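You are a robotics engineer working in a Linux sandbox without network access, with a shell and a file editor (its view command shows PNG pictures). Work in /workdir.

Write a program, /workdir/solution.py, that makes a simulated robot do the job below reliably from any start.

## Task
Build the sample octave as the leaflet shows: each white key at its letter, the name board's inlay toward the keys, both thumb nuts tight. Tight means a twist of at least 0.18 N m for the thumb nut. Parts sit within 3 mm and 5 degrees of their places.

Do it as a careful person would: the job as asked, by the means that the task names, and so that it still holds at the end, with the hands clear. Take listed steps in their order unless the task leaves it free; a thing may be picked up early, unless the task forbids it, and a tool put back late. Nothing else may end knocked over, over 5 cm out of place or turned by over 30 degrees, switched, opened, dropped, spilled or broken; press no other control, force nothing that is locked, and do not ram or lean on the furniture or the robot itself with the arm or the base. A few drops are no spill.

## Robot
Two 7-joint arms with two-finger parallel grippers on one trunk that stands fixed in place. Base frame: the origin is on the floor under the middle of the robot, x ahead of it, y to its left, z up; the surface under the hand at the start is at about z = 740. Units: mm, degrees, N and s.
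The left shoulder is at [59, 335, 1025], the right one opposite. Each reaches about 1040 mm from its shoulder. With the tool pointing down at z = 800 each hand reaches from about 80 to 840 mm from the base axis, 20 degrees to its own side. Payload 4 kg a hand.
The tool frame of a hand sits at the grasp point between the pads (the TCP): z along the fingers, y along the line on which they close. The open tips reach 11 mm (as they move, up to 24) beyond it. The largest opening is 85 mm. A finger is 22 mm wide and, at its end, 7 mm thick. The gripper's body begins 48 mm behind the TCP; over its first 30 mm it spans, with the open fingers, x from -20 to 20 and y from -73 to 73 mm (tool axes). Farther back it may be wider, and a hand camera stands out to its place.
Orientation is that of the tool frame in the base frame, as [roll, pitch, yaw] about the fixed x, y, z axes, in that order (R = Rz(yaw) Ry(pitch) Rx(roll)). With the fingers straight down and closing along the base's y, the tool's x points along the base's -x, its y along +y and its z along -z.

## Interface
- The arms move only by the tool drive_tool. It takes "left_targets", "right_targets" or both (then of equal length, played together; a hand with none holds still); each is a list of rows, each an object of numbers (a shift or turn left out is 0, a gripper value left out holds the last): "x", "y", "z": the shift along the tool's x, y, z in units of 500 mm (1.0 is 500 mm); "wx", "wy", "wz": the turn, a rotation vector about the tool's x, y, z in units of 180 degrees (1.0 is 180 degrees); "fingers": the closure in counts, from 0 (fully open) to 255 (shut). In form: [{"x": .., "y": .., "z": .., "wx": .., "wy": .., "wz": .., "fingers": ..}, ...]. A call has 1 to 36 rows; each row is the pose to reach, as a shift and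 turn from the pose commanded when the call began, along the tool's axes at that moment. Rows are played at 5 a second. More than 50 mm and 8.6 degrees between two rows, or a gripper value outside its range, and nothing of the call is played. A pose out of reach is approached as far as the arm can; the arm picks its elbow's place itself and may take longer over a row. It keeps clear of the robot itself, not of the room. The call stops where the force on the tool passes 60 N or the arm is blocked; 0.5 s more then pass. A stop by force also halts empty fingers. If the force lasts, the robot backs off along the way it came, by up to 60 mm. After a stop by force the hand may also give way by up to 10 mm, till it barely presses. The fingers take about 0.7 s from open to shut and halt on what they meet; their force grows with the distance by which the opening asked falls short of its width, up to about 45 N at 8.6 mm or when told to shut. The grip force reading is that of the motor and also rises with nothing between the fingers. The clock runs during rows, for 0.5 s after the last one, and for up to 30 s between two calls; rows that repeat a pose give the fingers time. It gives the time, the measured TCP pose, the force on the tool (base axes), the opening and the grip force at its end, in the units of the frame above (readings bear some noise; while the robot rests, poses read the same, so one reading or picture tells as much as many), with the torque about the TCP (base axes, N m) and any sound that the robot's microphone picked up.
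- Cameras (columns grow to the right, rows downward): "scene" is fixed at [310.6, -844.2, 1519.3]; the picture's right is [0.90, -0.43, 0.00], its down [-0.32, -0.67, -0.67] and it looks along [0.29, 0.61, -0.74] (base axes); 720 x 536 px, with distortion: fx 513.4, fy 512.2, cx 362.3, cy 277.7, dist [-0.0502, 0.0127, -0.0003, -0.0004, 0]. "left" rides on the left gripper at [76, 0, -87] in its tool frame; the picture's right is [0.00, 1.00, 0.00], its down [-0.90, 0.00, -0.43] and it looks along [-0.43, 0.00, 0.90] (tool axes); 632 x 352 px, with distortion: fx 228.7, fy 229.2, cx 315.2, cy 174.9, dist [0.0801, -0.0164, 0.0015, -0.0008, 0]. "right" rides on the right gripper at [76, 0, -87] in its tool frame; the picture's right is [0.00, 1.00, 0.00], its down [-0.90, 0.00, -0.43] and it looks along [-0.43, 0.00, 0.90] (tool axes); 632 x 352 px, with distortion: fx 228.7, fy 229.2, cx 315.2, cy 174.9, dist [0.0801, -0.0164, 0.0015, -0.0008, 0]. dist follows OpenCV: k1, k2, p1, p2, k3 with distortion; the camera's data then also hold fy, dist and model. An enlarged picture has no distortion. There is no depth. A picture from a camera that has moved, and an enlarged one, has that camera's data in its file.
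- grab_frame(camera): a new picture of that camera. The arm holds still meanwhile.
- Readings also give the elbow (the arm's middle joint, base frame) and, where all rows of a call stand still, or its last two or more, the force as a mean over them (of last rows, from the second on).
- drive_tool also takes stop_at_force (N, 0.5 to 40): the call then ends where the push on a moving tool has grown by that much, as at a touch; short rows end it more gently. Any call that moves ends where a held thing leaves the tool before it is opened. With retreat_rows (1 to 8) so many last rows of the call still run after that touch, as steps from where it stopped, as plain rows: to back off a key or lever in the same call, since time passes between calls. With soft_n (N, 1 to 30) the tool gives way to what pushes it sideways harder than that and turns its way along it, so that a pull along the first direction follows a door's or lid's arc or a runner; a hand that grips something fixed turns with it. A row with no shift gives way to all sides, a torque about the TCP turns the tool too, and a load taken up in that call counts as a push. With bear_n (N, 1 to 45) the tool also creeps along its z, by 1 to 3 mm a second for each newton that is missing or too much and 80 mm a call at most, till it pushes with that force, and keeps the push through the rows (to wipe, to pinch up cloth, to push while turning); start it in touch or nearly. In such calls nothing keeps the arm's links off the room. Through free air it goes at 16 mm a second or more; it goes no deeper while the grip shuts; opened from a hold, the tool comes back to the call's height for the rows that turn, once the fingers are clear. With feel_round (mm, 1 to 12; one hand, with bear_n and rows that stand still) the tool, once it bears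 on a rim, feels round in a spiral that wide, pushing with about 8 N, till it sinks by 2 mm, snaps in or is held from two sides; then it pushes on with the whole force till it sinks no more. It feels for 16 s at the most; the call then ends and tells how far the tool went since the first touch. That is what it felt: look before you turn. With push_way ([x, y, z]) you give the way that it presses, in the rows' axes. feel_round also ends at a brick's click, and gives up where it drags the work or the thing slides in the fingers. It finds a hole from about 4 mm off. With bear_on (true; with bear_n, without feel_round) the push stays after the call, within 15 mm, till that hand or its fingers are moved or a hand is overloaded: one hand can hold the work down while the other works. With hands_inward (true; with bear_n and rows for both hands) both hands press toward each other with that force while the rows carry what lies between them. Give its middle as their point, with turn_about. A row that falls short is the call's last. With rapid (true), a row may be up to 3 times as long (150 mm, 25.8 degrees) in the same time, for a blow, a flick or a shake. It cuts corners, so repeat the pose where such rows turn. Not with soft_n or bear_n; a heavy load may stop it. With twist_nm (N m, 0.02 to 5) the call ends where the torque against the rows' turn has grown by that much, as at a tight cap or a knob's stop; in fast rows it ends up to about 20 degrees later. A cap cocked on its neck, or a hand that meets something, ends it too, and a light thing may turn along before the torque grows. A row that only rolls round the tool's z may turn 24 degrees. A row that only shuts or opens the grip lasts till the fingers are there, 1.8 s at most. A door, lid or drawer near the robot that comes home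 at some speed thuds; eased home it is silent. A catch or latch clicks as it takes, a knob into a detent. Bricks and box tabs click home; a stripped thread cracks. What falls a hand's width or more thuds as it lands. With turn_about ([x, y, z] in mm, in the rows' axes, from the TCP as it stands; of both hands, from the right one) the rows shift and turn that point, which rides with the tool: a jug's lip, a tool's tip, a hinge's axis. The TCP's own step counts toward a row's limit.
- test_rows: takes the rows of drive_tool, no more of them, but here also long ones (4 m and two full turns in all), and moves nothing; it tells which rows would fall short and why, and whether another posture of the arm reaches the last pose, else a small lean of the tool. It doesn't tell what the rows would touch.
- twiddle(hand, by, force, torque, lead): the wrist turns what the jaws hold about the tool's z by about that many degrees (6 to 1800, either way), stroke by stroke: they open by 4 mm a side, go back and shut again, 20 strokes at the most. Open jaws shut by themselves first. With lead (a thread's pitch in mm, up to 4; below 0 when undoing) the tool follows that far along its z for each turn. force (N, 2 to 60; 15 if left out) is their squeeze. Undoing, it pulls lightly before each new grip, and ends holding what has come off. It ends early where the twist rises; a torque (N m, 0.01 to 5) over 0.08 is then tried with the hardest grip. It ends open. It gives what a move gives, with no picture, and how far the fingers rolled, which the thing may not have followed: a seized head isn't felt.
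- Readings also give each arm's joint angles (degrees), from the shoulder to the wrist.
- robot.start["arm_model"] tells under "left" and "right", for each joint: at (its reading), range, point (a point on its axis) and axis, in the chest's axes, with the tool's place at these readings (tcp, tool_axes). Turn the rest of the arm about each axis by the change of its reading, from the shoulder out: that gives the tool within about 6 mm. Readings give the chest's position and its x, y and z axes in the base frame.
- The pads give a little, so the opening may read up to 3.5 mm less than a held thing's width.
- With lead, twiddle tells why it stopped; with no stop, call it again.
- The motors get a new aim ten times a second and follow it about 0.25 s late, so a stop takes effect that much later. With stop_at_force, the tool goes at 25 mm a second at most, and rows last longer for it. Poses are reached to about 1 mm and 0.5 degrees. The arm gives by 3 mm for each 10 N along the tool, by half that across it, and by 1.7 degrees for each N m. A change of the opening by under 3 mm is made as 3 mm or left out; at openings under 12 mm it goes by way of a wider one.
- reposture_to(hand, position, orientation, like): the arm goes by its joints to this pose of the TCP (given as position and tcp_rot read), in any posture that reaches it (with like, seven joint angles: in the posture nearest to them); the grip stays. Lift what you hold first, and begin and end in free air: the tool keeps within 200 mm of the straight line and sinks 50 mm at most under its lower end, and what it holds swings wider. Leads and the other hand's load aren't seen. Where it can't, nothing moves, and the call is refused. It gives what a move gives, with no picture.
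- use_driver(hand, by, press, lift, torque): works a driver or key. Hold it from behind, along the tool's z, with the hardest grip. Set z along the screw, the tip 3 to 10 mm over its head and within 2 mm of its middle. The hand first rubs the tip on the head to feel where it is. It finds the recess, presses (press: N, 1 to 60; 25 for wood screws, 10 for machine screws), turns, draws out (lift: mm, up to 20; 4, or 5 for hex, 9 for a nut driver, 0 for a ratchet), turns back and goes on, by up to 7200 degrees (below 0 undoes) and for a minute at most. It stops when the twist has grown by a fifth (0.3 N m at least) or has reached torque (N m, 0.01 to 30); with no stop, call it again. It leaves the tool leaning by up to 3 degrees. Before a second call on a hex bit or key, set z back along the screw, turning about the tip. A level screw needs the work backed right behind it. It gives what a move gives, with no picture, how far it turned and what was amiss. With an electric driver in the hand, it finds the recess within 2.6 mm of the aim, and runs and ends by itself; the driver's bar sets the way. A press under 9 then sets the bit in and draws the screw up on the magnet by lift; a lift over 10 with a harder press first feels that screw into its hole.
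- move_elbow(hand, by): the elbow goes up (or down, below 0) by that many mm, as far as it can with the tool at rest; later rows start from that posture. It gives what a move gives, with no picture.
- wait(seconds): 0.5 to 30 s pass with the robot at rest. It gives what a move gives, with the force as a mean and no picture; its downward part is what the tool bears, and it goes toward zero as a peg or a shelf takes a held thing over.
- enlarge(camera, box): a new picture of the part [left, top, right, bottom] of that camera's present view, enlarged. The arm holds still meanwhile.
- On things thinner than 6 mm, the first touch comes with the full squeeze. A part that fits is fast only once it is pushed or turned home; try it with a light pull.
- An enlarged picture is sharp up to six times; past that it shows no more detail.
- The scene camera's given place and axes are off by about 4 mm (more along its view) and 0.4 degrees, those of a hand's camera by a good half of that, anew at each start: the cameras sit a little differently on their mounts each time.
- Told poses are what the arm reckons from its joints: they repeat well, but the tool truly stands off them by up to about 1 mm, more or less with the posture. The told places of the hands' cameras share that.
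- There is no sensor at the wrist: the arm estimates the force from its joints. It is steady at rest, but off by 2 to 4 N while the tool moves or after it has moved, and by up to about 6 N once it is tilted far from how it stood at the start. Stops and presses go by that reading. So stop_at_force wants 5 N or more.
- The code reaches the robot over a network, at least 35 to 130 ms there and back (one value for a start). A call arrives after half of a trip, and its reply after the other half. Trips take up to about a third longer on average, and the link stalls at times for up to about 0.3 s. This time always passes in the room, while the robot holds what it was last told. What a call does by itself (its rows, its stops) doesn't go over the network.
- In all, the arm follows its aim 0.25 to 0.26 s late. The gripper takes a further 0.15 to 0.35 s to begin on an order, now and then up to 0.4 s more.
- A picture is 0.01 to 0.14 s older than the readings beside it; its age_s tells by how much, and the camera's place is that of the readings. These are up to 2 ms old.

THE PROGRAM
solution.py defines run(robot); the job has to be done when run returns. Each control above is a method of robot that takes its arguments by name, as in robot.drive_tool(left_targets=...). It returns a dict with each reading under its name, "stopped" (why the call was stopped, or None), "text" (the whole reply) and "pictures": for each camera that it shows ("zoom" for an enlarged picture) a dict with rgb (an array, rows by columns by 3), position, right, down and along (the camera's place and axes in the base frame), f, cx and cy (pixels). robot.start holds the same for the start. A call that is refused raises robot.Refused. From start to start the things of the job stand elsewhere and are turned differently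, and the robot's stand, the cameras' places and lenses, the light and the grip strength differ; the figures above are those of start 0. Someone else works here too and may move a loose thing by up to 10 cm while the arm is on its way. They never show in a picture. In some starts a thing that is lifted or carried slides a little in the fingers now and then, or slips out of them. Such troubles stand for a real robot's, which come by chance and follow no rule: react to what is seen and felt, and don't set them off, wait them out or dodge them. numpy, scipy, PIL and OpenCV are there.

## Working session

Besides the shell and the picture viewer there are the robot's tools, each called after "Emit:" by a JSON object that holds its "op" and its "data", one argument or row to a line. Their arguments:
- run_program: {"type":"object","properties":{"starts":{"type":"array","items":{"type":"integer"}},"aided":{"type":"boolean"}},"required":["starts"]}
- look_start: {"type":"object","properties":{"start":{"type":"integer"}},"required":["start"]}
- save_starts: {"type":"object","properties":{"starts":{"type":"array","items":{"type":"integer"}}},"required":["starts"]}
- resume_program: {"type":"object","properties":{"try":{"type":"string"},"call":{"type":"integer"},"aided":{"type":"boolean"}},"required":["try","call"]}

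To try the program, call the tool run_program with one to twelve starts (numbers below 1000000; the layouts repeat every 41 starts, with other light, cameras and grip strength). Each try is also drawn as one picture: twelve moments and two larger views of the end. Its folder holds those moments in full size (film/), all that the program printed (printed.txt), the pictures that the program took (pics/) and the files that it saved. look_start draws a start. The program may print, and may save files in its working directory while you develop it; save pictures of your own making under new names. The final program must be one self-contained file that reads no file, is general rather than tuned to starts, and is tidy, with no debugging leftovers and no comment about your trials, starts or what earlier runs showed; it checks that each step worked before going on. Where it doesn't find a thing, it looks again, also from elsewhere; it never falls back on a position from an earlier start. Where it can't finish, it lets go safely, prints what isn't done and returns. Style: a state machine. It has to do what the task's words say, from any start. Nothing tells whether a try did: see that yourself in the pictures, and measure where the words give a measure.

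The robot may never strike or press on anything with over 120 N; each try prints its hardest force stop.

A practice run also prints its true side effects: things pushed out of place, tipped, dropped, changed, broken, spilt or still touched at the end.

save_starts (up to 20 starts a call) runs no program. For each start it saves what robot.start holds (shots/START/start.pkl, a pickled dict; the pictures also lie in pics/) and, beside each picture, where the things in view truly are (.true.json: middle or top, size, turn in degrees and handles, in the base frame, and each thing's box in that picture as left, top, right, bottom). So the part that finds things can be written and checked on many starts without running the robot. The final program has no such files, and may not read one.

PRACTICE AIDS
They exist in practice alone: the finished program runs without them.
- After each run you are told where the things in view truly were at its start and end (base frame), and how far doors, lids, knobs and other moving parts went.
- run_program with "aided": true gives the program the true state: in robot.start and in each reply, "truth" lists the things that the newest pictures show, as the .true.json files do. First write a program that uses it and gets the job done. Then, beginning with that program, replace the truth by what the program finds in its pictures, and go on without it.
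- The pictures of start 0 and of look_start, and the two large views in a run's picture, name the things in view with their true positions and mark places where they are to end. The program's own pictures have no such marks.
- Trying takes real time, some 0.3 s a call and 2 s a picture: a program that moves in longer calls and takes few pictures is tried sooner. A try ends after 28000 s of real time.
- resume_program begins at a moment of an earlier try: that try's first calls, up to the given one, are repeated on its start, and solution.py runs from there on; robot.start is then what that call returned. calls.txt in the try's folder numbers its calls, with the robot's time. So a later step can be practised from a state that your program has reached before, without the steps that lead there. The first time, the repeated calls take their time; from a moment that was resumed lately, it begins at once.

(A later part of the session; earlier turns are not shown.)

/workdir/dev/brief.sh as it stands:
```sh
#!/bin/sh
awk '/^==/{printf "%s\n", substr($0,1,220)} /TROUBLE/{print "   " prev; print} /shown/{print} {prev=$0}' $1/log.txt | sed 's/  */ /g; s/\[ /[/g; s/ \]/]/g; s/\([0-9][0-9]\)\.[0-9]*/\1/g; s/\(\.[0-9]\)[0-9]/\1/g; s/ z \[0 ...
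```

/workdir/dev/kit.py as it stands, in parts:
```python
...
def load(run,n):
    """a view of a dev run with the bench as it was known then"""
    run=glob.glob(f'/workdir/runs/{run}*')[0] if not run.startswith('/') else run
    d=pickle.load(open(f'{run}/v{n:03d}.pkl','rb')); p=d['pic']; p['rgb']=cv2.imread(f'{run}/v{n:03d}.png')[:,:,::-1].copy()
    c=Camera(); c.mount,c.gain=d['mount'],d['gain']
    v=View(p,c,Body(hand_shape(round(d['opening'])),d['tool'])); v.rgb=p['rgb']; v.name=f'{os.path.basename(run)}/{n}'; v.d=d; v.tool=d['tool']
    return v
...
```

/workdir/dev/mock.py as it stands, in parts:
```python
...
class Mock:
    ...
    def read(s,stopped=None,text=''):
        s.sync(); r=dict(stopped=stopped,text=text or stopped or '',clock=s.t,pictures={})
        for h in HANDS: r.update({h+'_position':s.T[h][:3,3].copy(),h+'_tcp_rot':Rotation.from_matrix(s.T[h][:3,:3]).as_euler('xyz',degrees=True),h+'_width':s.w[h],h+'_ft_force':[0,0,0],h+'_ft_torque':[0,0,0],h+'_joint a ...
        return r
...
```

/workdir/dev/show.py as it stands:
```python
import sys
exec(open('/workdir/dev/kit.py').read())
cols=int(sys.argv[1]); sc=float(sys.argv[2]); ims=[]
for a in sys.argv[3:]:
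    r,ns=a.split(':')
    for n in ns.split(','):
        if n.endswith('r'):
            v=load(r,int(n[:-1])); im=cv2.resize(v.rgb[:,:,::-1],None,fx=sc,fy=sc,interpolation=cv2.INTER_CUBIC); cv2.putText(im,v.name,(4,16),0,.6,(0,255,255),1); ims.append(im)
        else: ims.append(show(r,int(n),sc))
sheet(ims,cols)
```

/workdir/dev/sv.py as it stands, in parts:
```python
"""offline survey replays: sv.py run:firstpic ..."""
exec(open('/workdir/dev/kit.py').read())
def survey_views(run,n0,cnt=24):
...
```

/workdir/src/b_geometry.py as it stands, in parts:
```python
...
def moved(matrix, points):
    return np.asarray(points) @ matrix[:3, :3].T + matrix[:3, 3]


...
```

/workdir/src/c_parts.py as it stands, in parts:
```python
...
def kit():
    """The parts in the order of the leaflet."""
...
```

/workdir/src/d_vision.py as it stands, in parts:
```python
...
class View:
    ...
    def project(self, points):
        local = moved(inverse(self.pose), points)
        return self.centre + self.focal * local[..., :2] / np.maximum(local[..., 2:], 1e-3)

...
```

Emit:
{"op": "run_program", "data": {
  "starts": [41,44,46,57]
}}

```text
start 41: the program did not end by itself; ended at 50 s after 54 calls; force stops 0; side effects: none; picture: runs/019_start41/film.png
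truly, at the start (base frame, mm): sample key frame middle [608.0, -74.0, 783.0], turned -89.0 degrees; natural key middle [577.0, 200.0, 755.0], turned -88.0 degrees; sharp key middle [575.0, 135.0, 759.0], turned -92.0 degrees; natural key middle [556.0, -235.0, 755.0], turned -90.0 degrees; sharp key middle [661.0, -272.0, 759.0], turned -89.0 degrees; natural key middle [568.0, -473.0, 755.0], turned -89.0 degrees; natural key middle [648.0, -361.0, 755.0], turned -91.0 degrees; sharp key middle [666.0, 242.0, 759.0], turned -90.0 degrees; natural key middle [637.0, 88.0, 755.0], turned -88.0 degrees; sharp key middle [699.0, -404.0, 759.0], turned -89.0 degrees; natural key middle [644.0, 287.0, 755.0], turned -91.0 degrees; sharp key middle [666.0, 332.0, 759.0], turned -90.0 degrees; natural key middle [655.0, -321.0, 755.0], turned -90.0 degrees; bass key block middle [529.0, 388.0, 784.0], turned -80.0 degrees; treble key block middle [554.0, -525.0, 784.0], turned 90.0 degrees; key slip middle [661.0, 454.0, 757.0], turned -2.0 degrees
truly, at the end (base frame, mm): sample key frame middle [608.0, -74.0, 783.0], turned -89.0 degrees; natural key middle [577.0, 200.0, 755.0], turned -88.0 degrees; sharp key middle [575.0, 135.0, 759.0], turned -92.0 degrees; natural key middle [556.0, -235.0, 755.0], turned -90.0 degrees; sharp key middle [661.0, -272.0, 759.0], turned -89.0 degrees; natural key middle [568.0, -473.0, 755.0], turned -89.0 degrees; natural key middle [648.0, -361.0, 755.0], turned -91.0 degrees; sharp key middle [666.0, 242.0, 759.0], turned -90.0 degrees; natural key middle [637.0, 88.0, 755.0], turned -88.0 degrees; sharp key middle [699.0, -404.0, 759.0], turned -89.0 degrees; natural key middle [644.0, 287.0, 755.0], turned -91.0 degrees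; sharp key middle [666.0, 332.0, 759.0], turned -90.0 degrees; natural key middle [655.0, -321.0, 755.0], turned -90.0 degrees; bass key block middle [529.0, 388.0, 784.0], turned -80.0 degrees; treble key block middle [554.0, -525.0, 784.0], turned 90.0 degrees; key slip middle [661.0, 454.0, 757.0], turned -2.0 degrees

start 44: the program did not end by itself; ended at 180 s after 102 calls; force stops 0; side effects: oct treble block is still touched; picture: runs/019_start44/film.png
truly, at the start (base frame, mm): sample key frame middle [704.0, -116.0, 783.0], turned -90.0 degrees; natural key middle [723.0, 137.0, 755.0], turned -90.0 degrees; sharp key middle [724.0, 94.0, 759.0], turned -89.0 degrees; natural key middle [701.0, -284.0, 755.0], turned -90.0 degrees; sharp key middle [684.0, -332.0, 759.0], turned -91.0 degrees; natural key middle [669.0, -511.0, 755.0], turned -91.0 degrees; natural key middle [678.0, -423.0, 755.0], turned -90.0 degrees; sharp key middle [631.0, 185.0, 759.0], turned -85.0 degrees; natural key middle [701.0, 51.0, 755.0], turned 92.0 degrees; sharp key middle [721.0, -472.0, 759.0], turned -89.0 degrees; natural key middle [698.0, 232.0, 755.0], turned -90.0 degrees; sharp key middle [729.0, 273.0, 759.0], turned -88.0 degrees; natural key middle [681.0, -372.0, 755.0], turned -91.0 degrees; bass key block middle [593.0, 345.0, 784.0], turned -96.0 degrees; treble key block middle [567.0, -587.0, 784.0], turned -91.0 degrees; key slip middle [616.0, 406.0, 757.0], turned 4.0 degrees
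truly, at the end (base frame, mm): sample key frame middle [487.0, -115.0, 783.0], turned -90.0 degrees; natural key middle [485.0, -44.0, 791.0], turned -90.0 degrees; sharp key middle [724.0, 94.0, 759.0], turned -89.0 degrees; natural key middle [484.0, -68.0, 791.0], turned -90.0 degrees; sharp key middle [684.0, -332.0, 759.0], turned -91.0 degrees; natural key middle [669.0, -511.0, 755.0], turned -91.0 degrees; natural key middle [678.0, -423.0, 755.0], turned -90.0 degrees; sharp key middle [631.0, 185.0, 759.0], turned -85.0 degrees; natural key middle [701.0, 51.0, 755.0], turned 92.0 degrees; sharp key middle [721.0, -472.0, 759.0], turned -89.0 degrees; natural key middle [698.0, 232.0, 755.0], turned -90.0 degrees; sharp key middle [729.0, 273.0, 759.0], turned -88.0 degrees; natural key middle [681.0, -372.0, 755.0], turned -91.0 degrees; bass key block middle [593.0, 345.0, 784.0], turned -96.0 degrees; treble key block middle [540.0, -640.0, 794.0], turned -91.0 degrees; key slip middle [616.0, 406.0, 757.0], turned 4.0 degrees

start 46: the program did not end by itself; ended at 262 s after 161 calls; force stops 0; side effects: oct treble block is still touched; picture: runs/019_start46/film.png
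truly, at the start (base frame, mm): sample key frame middle [699.0, -110.0, 783.0], turned -90.0 degrees; natural key middle [700.0, 153.0, 755.0], turned -91.0 degrees; sharp key middle [716.0, 102.0, 759.0], turned -90.0 degrees; natural key middle [678.0, -274.0, 755.0], turned -90.0 degrees; sharp key middle [684.0, -316.0, 759.0], turned -90.0 degrees; natural key middle [690.0, -507.0, 755.0], turned -90.0 degrees; natural key middle [786.0, -430.0, 755.0], turned -89.0 degrees; sharp key middle [716.0, 192.0, 759.0], turned -90.0 degrees; natural key middle [679.0, 65.0, 755.0], turned -90.0 degrees; sharp key middle [716.0, -467.0, 759.0], turned -90.0 degrees; natural key middle [787.0, 236.0, 755.0], turned 93.0 degrees; sharp key middle [667.0, 294.0, 759.0], turned -87.0 degrees; natural key middle [682.0, -369.0, 755.0], turned -89.0 degrees; bass key block middle [560.0, 349.0, 784.0], turned -93.0 degrees; treble key block middle [615.0, -566.0, 784.0], turned -85.0 degrees; key slip middle [554.0, 397.0, 757.0], turned 0.0 degrees
truly, at the end (base frame, mm): sample key frame middle [501.0, -113.0, 783.0], turned -91.0 degrees; natural key middle [500.0, -42.0, 791.0], turned -91.0 degrees; sharp key middle [716.0, 102.0, 759.0], turned -90.0 degrees; natural key middle [500.0, -66.0, 791.0], turned -90.0 degrees; sharp key middle [684.0, -316.0, 759.0], turned -90.0 degrees; natural key middle [690.0, -507.0, 755.0], turned -90.0 degrees; natural key middle [786.0, -430.0, 755.0], turned -89.0 degrees; sharp key middle [716.0, 192.0, 759.0], turned -90.0 degrees; natural key middle [679.0, 65.0, 755.0], turned -90.0 degrees; sharp key middle [716.0, -467.0, 759.0], turned -90.0 degrees; natural key middle [787.0, 236.0, 755.0], turned 93.0 degrees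; sharp key middle [667.0, 294.0, 759.0], turned -87.0 degrees; natural key middle [682.0, -369.0, 755.0], turned -89.0 degrees; bass key block middle [560.0, 349.0, 784.0], turned -93.0 degrees; treble key block middle [460.0, -559.0, 794.0], turned 5.0 degrees; key slip middle [554.0, 397.0, 757.0], turned 0.0 degrees

start 57: the program ran to its end; ended at 1710 s after 1034 calls; force stops 0; side effects: none; picture: runs/019_start57/film.png
truly, at the start (base frame, mm): sample key frame middle [681.0, 42.0, 783.0], turned -94.0 degrees; natural key middle [643.0, 295.0, 755.0], turned -90.0 degrees; sharp key middle [716.0, 252.0, 759.0], turned -90.0 degrees; natural key middle [700.0, -131.0, 755.0], turned -92.0 degrees; sharp key middle [735.0, -182.0, 759.0], turned -92.0 degrees; natural key middle [619.0, -367.0, 755.0], turned -91.0 degrees; natural key middle [681.0, -277.0, 755.0], turned -90.0 degrees; sharp key middle [715.0, 337.0, 759.0], turned -91.0 degrees; natural key middle [698.0, 214.0, 755.0], turned -92.0 degrees; sharp key middle [685.0, -323.0, 759.0], turned -91.0 degrees; natural key middle [685.0, 382.0, 755.0], turned -90.0 degrees; sharp key middle [686.0, 424.0, 759.0], turned -93.0 degrees; natural key middle [702.0, -225.0, 755.0], turned -90.0 degrees; bass key block middle [576.0, 493.0, 784.0], turned -90.0 degrees; treble key block middle [612.0, -423.0, 784.0], turned -90.0 degrees; key slip middle [657.0, 548.0, 757.0], turned 2.0 degrees
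truly, at the end (base frame, mm): sample key frame middle [428.0, 42.0, 783.0], turned -94.0 degrees; natural key middle [431.0, 113.0, 791.0], turned -94.0 degrees; sharp key middle [448.0, -22.0, 795.0], turned -94.0 degrees; natural key middle [430.0, 90.0, 791.0], turned -94.0 degrees; sharp key middle [454.0, 73.0, 795.0], turned -94.0 degrees; natural key middle [428.0, 66.0, 791.0], turned -94.0 degrees; natural key middle [426.0, 42.0, 791.0], turned -94.0 degrees; sharp key middle [456.0, 102.0, 795.0], turned -94.0 degrees; natural key middle [424.0, 19.0, 791.0], turned -94.0 degrees; sharp key middle [449.0, 5.0, 795.0], turned -94.0 degrees; natural key middle [423.0, -5.0, 791.0], turned -94.0 degrees; sharp key middle [451.0, 32.0, 795.0], turned -94.0 degrees; natural key middle [422.0, -28.0, 791.0], turned -94.0 degrees; bass key block middle [459.0, 483.0, 784.0], turned 0.0 degrees; treble key block middle [381.0, -400.0, 784.0], turned 0.0 degrees; key slip middle [657.0, 548.0, 757.0], turned 2.0 degrees
('Not done:', 'left thumb nut, right thumb nut, bass key blo
```

```bash
cd /workdir; for s in 41 44 46; do tail -4 runs/019_start$s/printed.txt | cut -c1-200; done; dev/brief.sh runs/019_start57 150 | cut -c1-150 | head -70
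```

```text
== frame left at [512 53 -3.5] grip [188 -0.2 40] z [-0. -0.1 -0.9] flip True cost 2.7 to [262 53 -3.5] table 0
== key C left at [655 299 -0.4] grip [-42 0. 36] cost 0.0 to [446 115 -3.7] seat 0
key C: shown 0.8 error 1.2 [0.1 0.1 0.7]
== key D right at [712 -131 -1.5] grip [-42 0. 36] cost 0.0 to [442 87 -3.7] seat 0
key D: shown 0.8 error 1.8 [0.3 0. 1.2]
== treble key block right at [612 -423 -0.] grip [22 0. 69] cost 0.0 to [380 -400 90] table 0
 fit v049 6 q 0.4 [-0.0 -0.0 -0. -0. 0. 0.3]
 TROUBLE the fingers did not close on the treble key block
== treble key block right at [612 -423 0.0] grip [22 0. 69] cost 0.0 to [380 -400 90] table 0
 fit v083 6 q 0.4 [0.2 0.1 -0. -0. -0. 0.1]
 TROUBLE the fingers did not close on the treble key block
== treble key block right at [612 -422 0.0] grip [22 0. 69] cost 0.0 to [380 -400 90] table 0
 like v118 1583 q 0.2 slid [0. 0. -0.]
 TROUBLE the treble key block doesn't show in the hand
== key E right at [632 -371 -2.3] grip [-42 0. 36] cost 0.0 to [439 60 -3.6] seat 0
 call 382 drive_tool stopped in row 4 (right hand): the held thing left the tool; the commanded pose is now the
 TROUBLE stopped in row 4 (right hand): the held thing left the tool; the commanded pose is now the measured one
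== key E right at [631 -372 -2.5] grip [-42 0. 36] cost 0.0 to [439 60 -3.7] seat 0
 call 441 drive_tool stopped in row 5 (right hand): the held thing left the tool; the commanded pose is now the
 TROUBLE stopped in row 5 (right hand): the held thing left the tool; the commanded pose is now the measured one
== key E right at [616 -370 -2.8] grip [-42 0. 36] cost 0.0 to [439 60 -3.6] seat 0
key E: shown 0.8 error 1.1 [0.2 -0. 0.5]
== sharp 1 left at [719 336 -1.2] grip [-62 0. 50] cost 0.0 to [461 102 -3.5] seat 3
sharp 1: shown 0.6 error 2.3 [-0.2 0.1 0.4]
== sharp 2 right at [739 -182 -1.7] grip [-62 0. 50] cost 0.0 to [459 72 -3.7] seat 3
sharp 2: shown 0.7 error 1.9 [-0. -0. -0.1]
== key F right at [694 -272 -0.1] grip [-42 0. 41] cost 1.5 to [440 47 -3.5] seat 9.2
key F: shown 0.7 error 0.4 [-0.2 0. 0.1]
== key G left at [710 215 -1.6] grip [-42 0. 36] cost 0.0 to [438 20 -3.5] seat 0
key G: shown 0.8 error 0.9 [-0.4 0. 0.2]
== key A left at [698 379 -0.6] grip [-42 0. 36] cost 0.0 to [436 -7.6 -3.7] seat 0
key A: shown 0.8 error 1.2 [-0.2 -0. 0.2]
== key B right at [714 -229 0.3] grip [-42 0. 36] cost 0.0 to [434 -34 -3.7] seat 0
 call 593 drive_tool stopped in row 4 (right hand): the held thing left the tool; the commanded pose is now the
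 TROUBLE stopped in row 4 (right hand): the held thing left the tool; the commanded pose is now the measured one
== key B right at [710 -229 0.6] grip [-42 0. 36] cost 0.0 to [433 -33 -3.6] seat 0
key B: shown 0.8 error 1.2 [0.4 -0.1 0.5]
== bass key block left at [576 492 -0.2] grip [22 0. 69] cost 0.0 to [460 480 89] table 0
== sharp 3 left at [691 424 -3.4] grip [-62 0. 50] cost 0.0 to [456 32 -3.6] seat 3
sharp 3: shown 0.7 error 2.9 [-0.2 0. 0.8]
== sharp 4 right at [690 -323 -0.8] grip [-62 0. 50] cost 0.0 to [454 4.7 -3.8] seat 3
sharp 4: shown 0.7 error 1.9 [-0.2 -0. 0.7]
== sharp 5 left at [720 252 0.0] grip [-62 0. 50] cost 0.0 to [453 -21 -3.5] seat 3
sharp 5: shown 0.8 error 2.0 [0.2 0. 0.5]
== stop rail right at [602 -479 173] grip [-25 0. 26] flip True cost 3.0 to [531 34 -93] seat 0
stop rail: shown 0.8 error 4.0 [0.1 0.1 -3.3]
== left thumb nut right at [826 -396 -2.2] grip [-0.0 0. 27] z [0.2 0. -0.9] cost 5.3 to [740 -400 -2.2] table 0
 fit v367 2 q 0.0 [0.7 -1.7 -0. -0. 0. -0.0]
 TROUBLE the fingers did not close on the left thumb nut
== left thumb nut right at [820 -463 -2.6] grip [-0.0 0. 27] z [0.2 0. -0.9] cost 5.3 to [740 -480 -2.6] table 0
 fit v401 2 q 0.0 [0.5 -1.2 -0. 0. 0. 0.0]
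 TROUBLE the fingers did not close on the left thumb nut
== left thumb nut right at [820 -462 -2.7] grip [-0.0 0. 27] z [0.2 0. -0.9] cost 5.3 to [740 -480 -2.7] table 0
 fit v435 2 q 0.0 [0.6 0.2 0. 0. -0. 0.1]
 TROUBLE the fingers did not close on the left thumb nut
== left thumb nut right at [825 -396 -1.0] grip [-0.0 0. 27] z [0.2 0. -0.9] cost 5.3 to [740 -400 -1.0] table 0
 fit v469 2 q 0.0 [0.9 -1.6 0. 0. 0. 0.0]
 TROUBLE the fingers did not close on the left thumb nut
== left thumb nut right at [820 -462 -2.5] grip [-0.0 0. 27] z [0.2 0. -0.9] cost 5.3 to [740 -480 -2.5] table 0
 fit v503 2 q 0.0 [0.5 0.1 0. 0. 0. -0.0]
 TROUBLE the fingers did not close on the left thumb nut
== left thumb nut right at [825 -395 0.1] grip [-0.0 0. 27] z [0.2 0. -0.9] cost 5.3 to [740 -400 0.1] table 0
 fit v537 2 q 0.0 [1.3 -0.2 0. 0. -0. -0.0]
 TROUBLE the fingers did not close on the left thumb nut
```

```bash
cd /workdir && grep -n -B7 "call 382 \|call 441 \|call 593 " runs/019_start57/log.txt | cut -c1-170 | grep -v "^--" | grep -v "fit v"; sed -n '380,383p' runs/019_start57/calls.txt | cut -c1-200; grep "like" runs/019_start*/log.txt | cut -d: -f2 | awk '{printf "%s %s %s%s%s%s | ",$2,$5,$7,$8,$9,$10}'; dmesg 2>/dev/null | tail -3
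```

```text
116-approach call 372 t=547 pic 214
118-grip call 378 t=595 pic 215
119-   feel from [ 0.94  1.3  62.29] [0.3  0.1  1.83] to [ 0.24 -0.3   0.19] [0.3  0.1  0.33] F [-1.1 -0.5  0.6] w 27.3
121-   hold [ 0.02  0.26 -0.14  0.2  -0.2   0.27] w 12.0 J [7.2, 48.5, 20.0, 88.1, -20.2, 47.2, 19.6]
122-carry call 381 t=600 pic 216
123:   call 382 drive_tool stopped in row 4 (right hand): the held thing left the tool; the commanded pose is now the
124-  TROUBLE stopped in row 4 (right hand): the held thing left the tool; the commanded pose is now the measured one
125-carry: stopped in row 4 (right hand): the held thing left the tool; the commanded pose is now the measured one
126:recover call 382 t=602 pic 216
132-approach call 433 t=644 pic 248
134-grip call 436 t=681 pic 249
135-   feel from [ 0.04  1.22 61.19] [-0.1 -0.3  1.6] to [0.34 0.72 0.39] [0.1 0.2 0.1] F [-0.9 -0.7  0.8] w 26.4
137-   hold [-0.35 -0.02 -0.43 -0.1   0.2  -0.06] w 12.3 J [-4.1, 47.2, 0.8, 88.2, -1.0, 44.4, 4.6]
138-carry call 439 t=686 pic 250
139:   call 441 drive_tool stopped in row 5 (right hand): the held thing left the tool; the commanded pose is now the
140-  TROUBLE stopped in row 5 (right hand): the held thing left the tool; the commanded pose is now the measured one
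141-carry: stopped in row 5 (right hand): the held thing left the tool; the commanded pose is now the measured one
142:recover call 441 t=689 pic 250
270-approach call 585 t=956 pic 307
272-grip call 588 t=965 pic 308
273-   feel from [ 0.43 -0.28 61.69] [-0.2  -0.1   0.18] to [ 0.03  0.32 -0.01] [0.3  0.1  0.18] F [-0.6  0.3  0.1] w 26.4
275-   hold [-0.22 -0.07 -0.26 -0.3   0.1   0.07] w 12.0 J [17.5, 57.7, 18.2, 65.5, -18.2, 59.3, 2.4]
276-carry call 591 t=970 pic 309
277:   call 593 drive_tool stopped in row 4 (right hand): the held thing left the tool; the commanded pose is now the
278-  TROUBLE stopped in row 4 (right hand): the held thing left the tool; the commanded pose is now the measured one
279-carry: stopped in row 4 (right hand): the held thing left the tool; the commanded pose is now the measured one
280:recover call 593 t=973 pic 309
380 599.9 s drive_tool
381 600.0 s enlarge
382 601.6 s drive_tool
383 603.0 s drive_tool
v040 0.70 [0.-0.0.] | v044 0.65 [0.0.-0.] | v040 0.70 [-0.-0.-0.5] | v044 0.64 [-0.0.3.] | v045 0.63 [-0.-0.3.] | v040 0.71 [-0.0.0.] | v044 0.61 [0.-0.5.5] | v045 0.60 [0.03-2.2.5 | v046 0.60 [-0.01-0.145.] | v118 0.28 [0.0.-0.] | v285 0.67 [-0.0.0.] | v289 0.56 [0.-0.-0.] | v293 0.59 [-0.0.0.] | v297 0.64 [0.-0.0.5] | v298 0.59 [-0.750.0.] | v302 0.64 [-0.0.0.] | v306 0.71 [-0.25-0.0.] | v344 0.64 [0.0.0.] | v348 0.40 [-1.50.-0.] | v351 0.51 [0.0.-0.] | v355 0.52 [-0.0.-0.] | v359 0.61 [-0.5-7.0.] | v360 0.54 [-0.5-7.-0.] | v364 0.33 [-0.750.-0.] | 
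```

```bash
cd /workdir && python3 dev/show.py 3 0.9 019_start57:48,49,118r,366,367,367r
```

```text
(no output)
```

View /tmp/m.png

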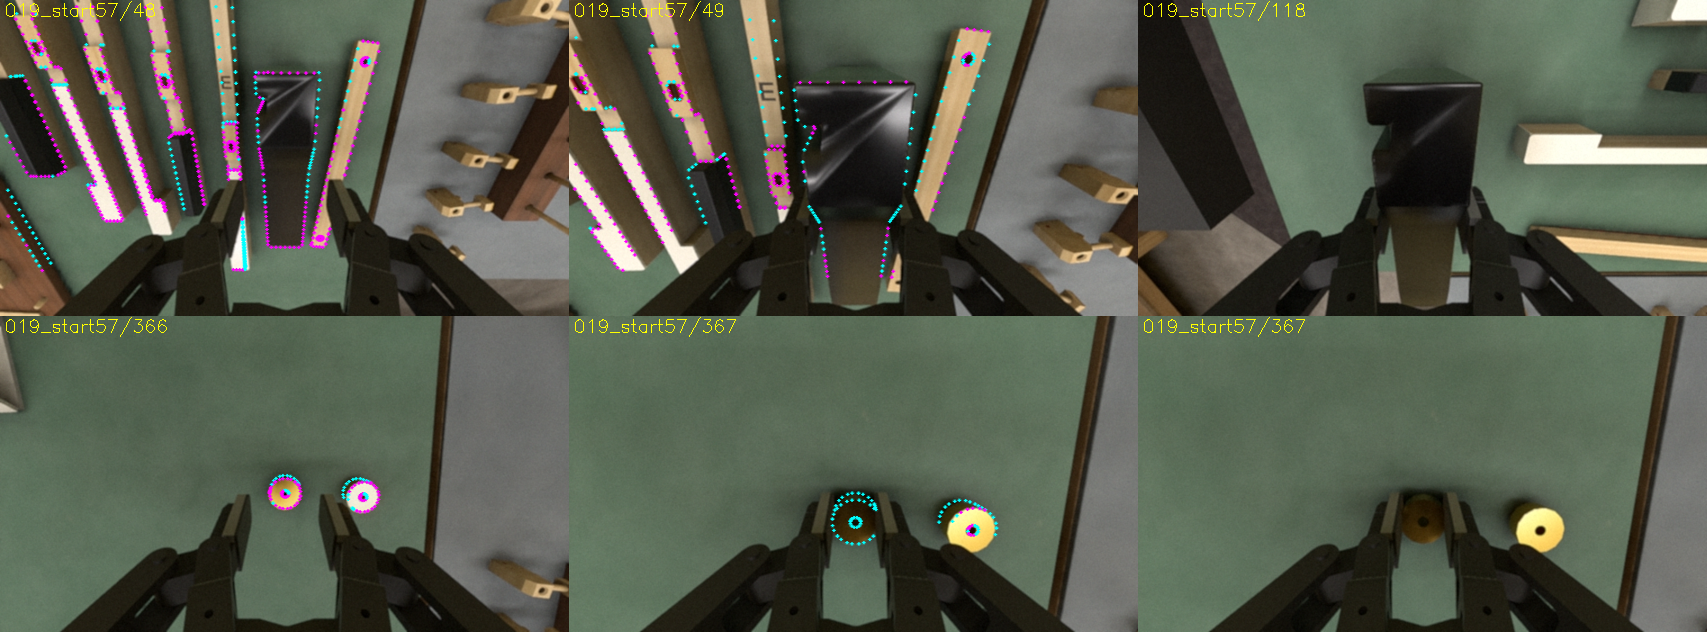

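```bash
cd /workdir && cat > dev/pairs.py <<'EOF'
exec(open('/workdir/dev/kit.py').read())
ims=[]; half=int(os.environ.get('W',60))
for a in sys.argv[1:]:
    run,ns=a.split(':')
    for n in ns.split(','):
        v=load(run,int(n)); im=cv2.resize(np.uint8(255*(v.rgb[:,:,::-1]/255)**.75),None,fx=2,fy=2,interpolation=cv2.INTER_CUBIC)
        c=int(v.project(moved(v.tool,(0,0,20)))[0]*2); im=im[:,c-half:c+half].copy(); cv2.putText(im,n,(4,16),0,.6,(0,255,255),1); ims.append(im)
    ims.append(0*ims[-1][:,:8])
cv2.imwrite('/tmp/m.png',np.hstack(ims))
EOF
python3 dev/pairs.py 019_start44:43,44 019_start46:43,44,46 019_start57:347,348 019_start57:358,359,360 019_start57:363,364; grep -A14 "== key D" runs/019_start46/log.txt | grep -v "fit v" | cut -c1-140;  grep -A20 "== sharp 5" runs/019_start57/log.txt | grep "feel\|hold"| cut -c1-140
```

```text
== key D right at [ 689.48 -273.63    0.44] grip [-42.     0.    36.71] z [ 0.  0. -1.] flip False cost 0.0 to [510.9  -65.89  -0.49] seat 0
approach call 79 t=131 pic 41
grip call 82 t=139 pic 42
   feel from [-0.26  0.61 61.29] [-0.2  -0.    0.06] to [-0.26  0.71 -0.21] [-0.2  -0.    0.06] F [-2.2  0.9  0.2] w 27.2
   hold [ 0.86 -0.03 -0.04 -0.2   0.2  -0.14] w 12.0 J [2.4, 53.7, -5.6, 73.4, 5.4, 52.9, -8.6]
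carry call 85 t=144 pic 43
aim call 87 t=149 pic 43
   like v044 521 q 0.64 slid [-0.  0.  3.]
   like v045 521 q 0.63 slid [-0. -0.  3.]
lower call 91 t=154 pic 45
   off 92 right 11 [ 0.17 -0.2   3.04] [ 0.21  0.3  -0.11] F [-2.6, -0.8, 4.4] J [30.9, 38.3, -4.2, 99.9, 6.5, 38.9, -39.4]
   feel from [-0.01 -0.25 61.94] [ 0.1  -0.   -0.45] to [-0.61  0.15 -0.66] [ 0.1  -0.1   0.05] F [ 0.8 -0.5  0.9] w 24.9
   hold [ 0.77 -0.29  0.67 -0.1  -0.1  -0.06] w 10.8 J [21.7, 56.4, 30.2, 70.0, -28.5, 60.8, 11.2]
   feel from [-0.44  0.65 40.47] [-0.11 -0.14 -0.15] to [ 0.86 -0.05  0.47] [-0.01  0.26 -0.15] F [0.1 0.4 0.2] w 9.9
```

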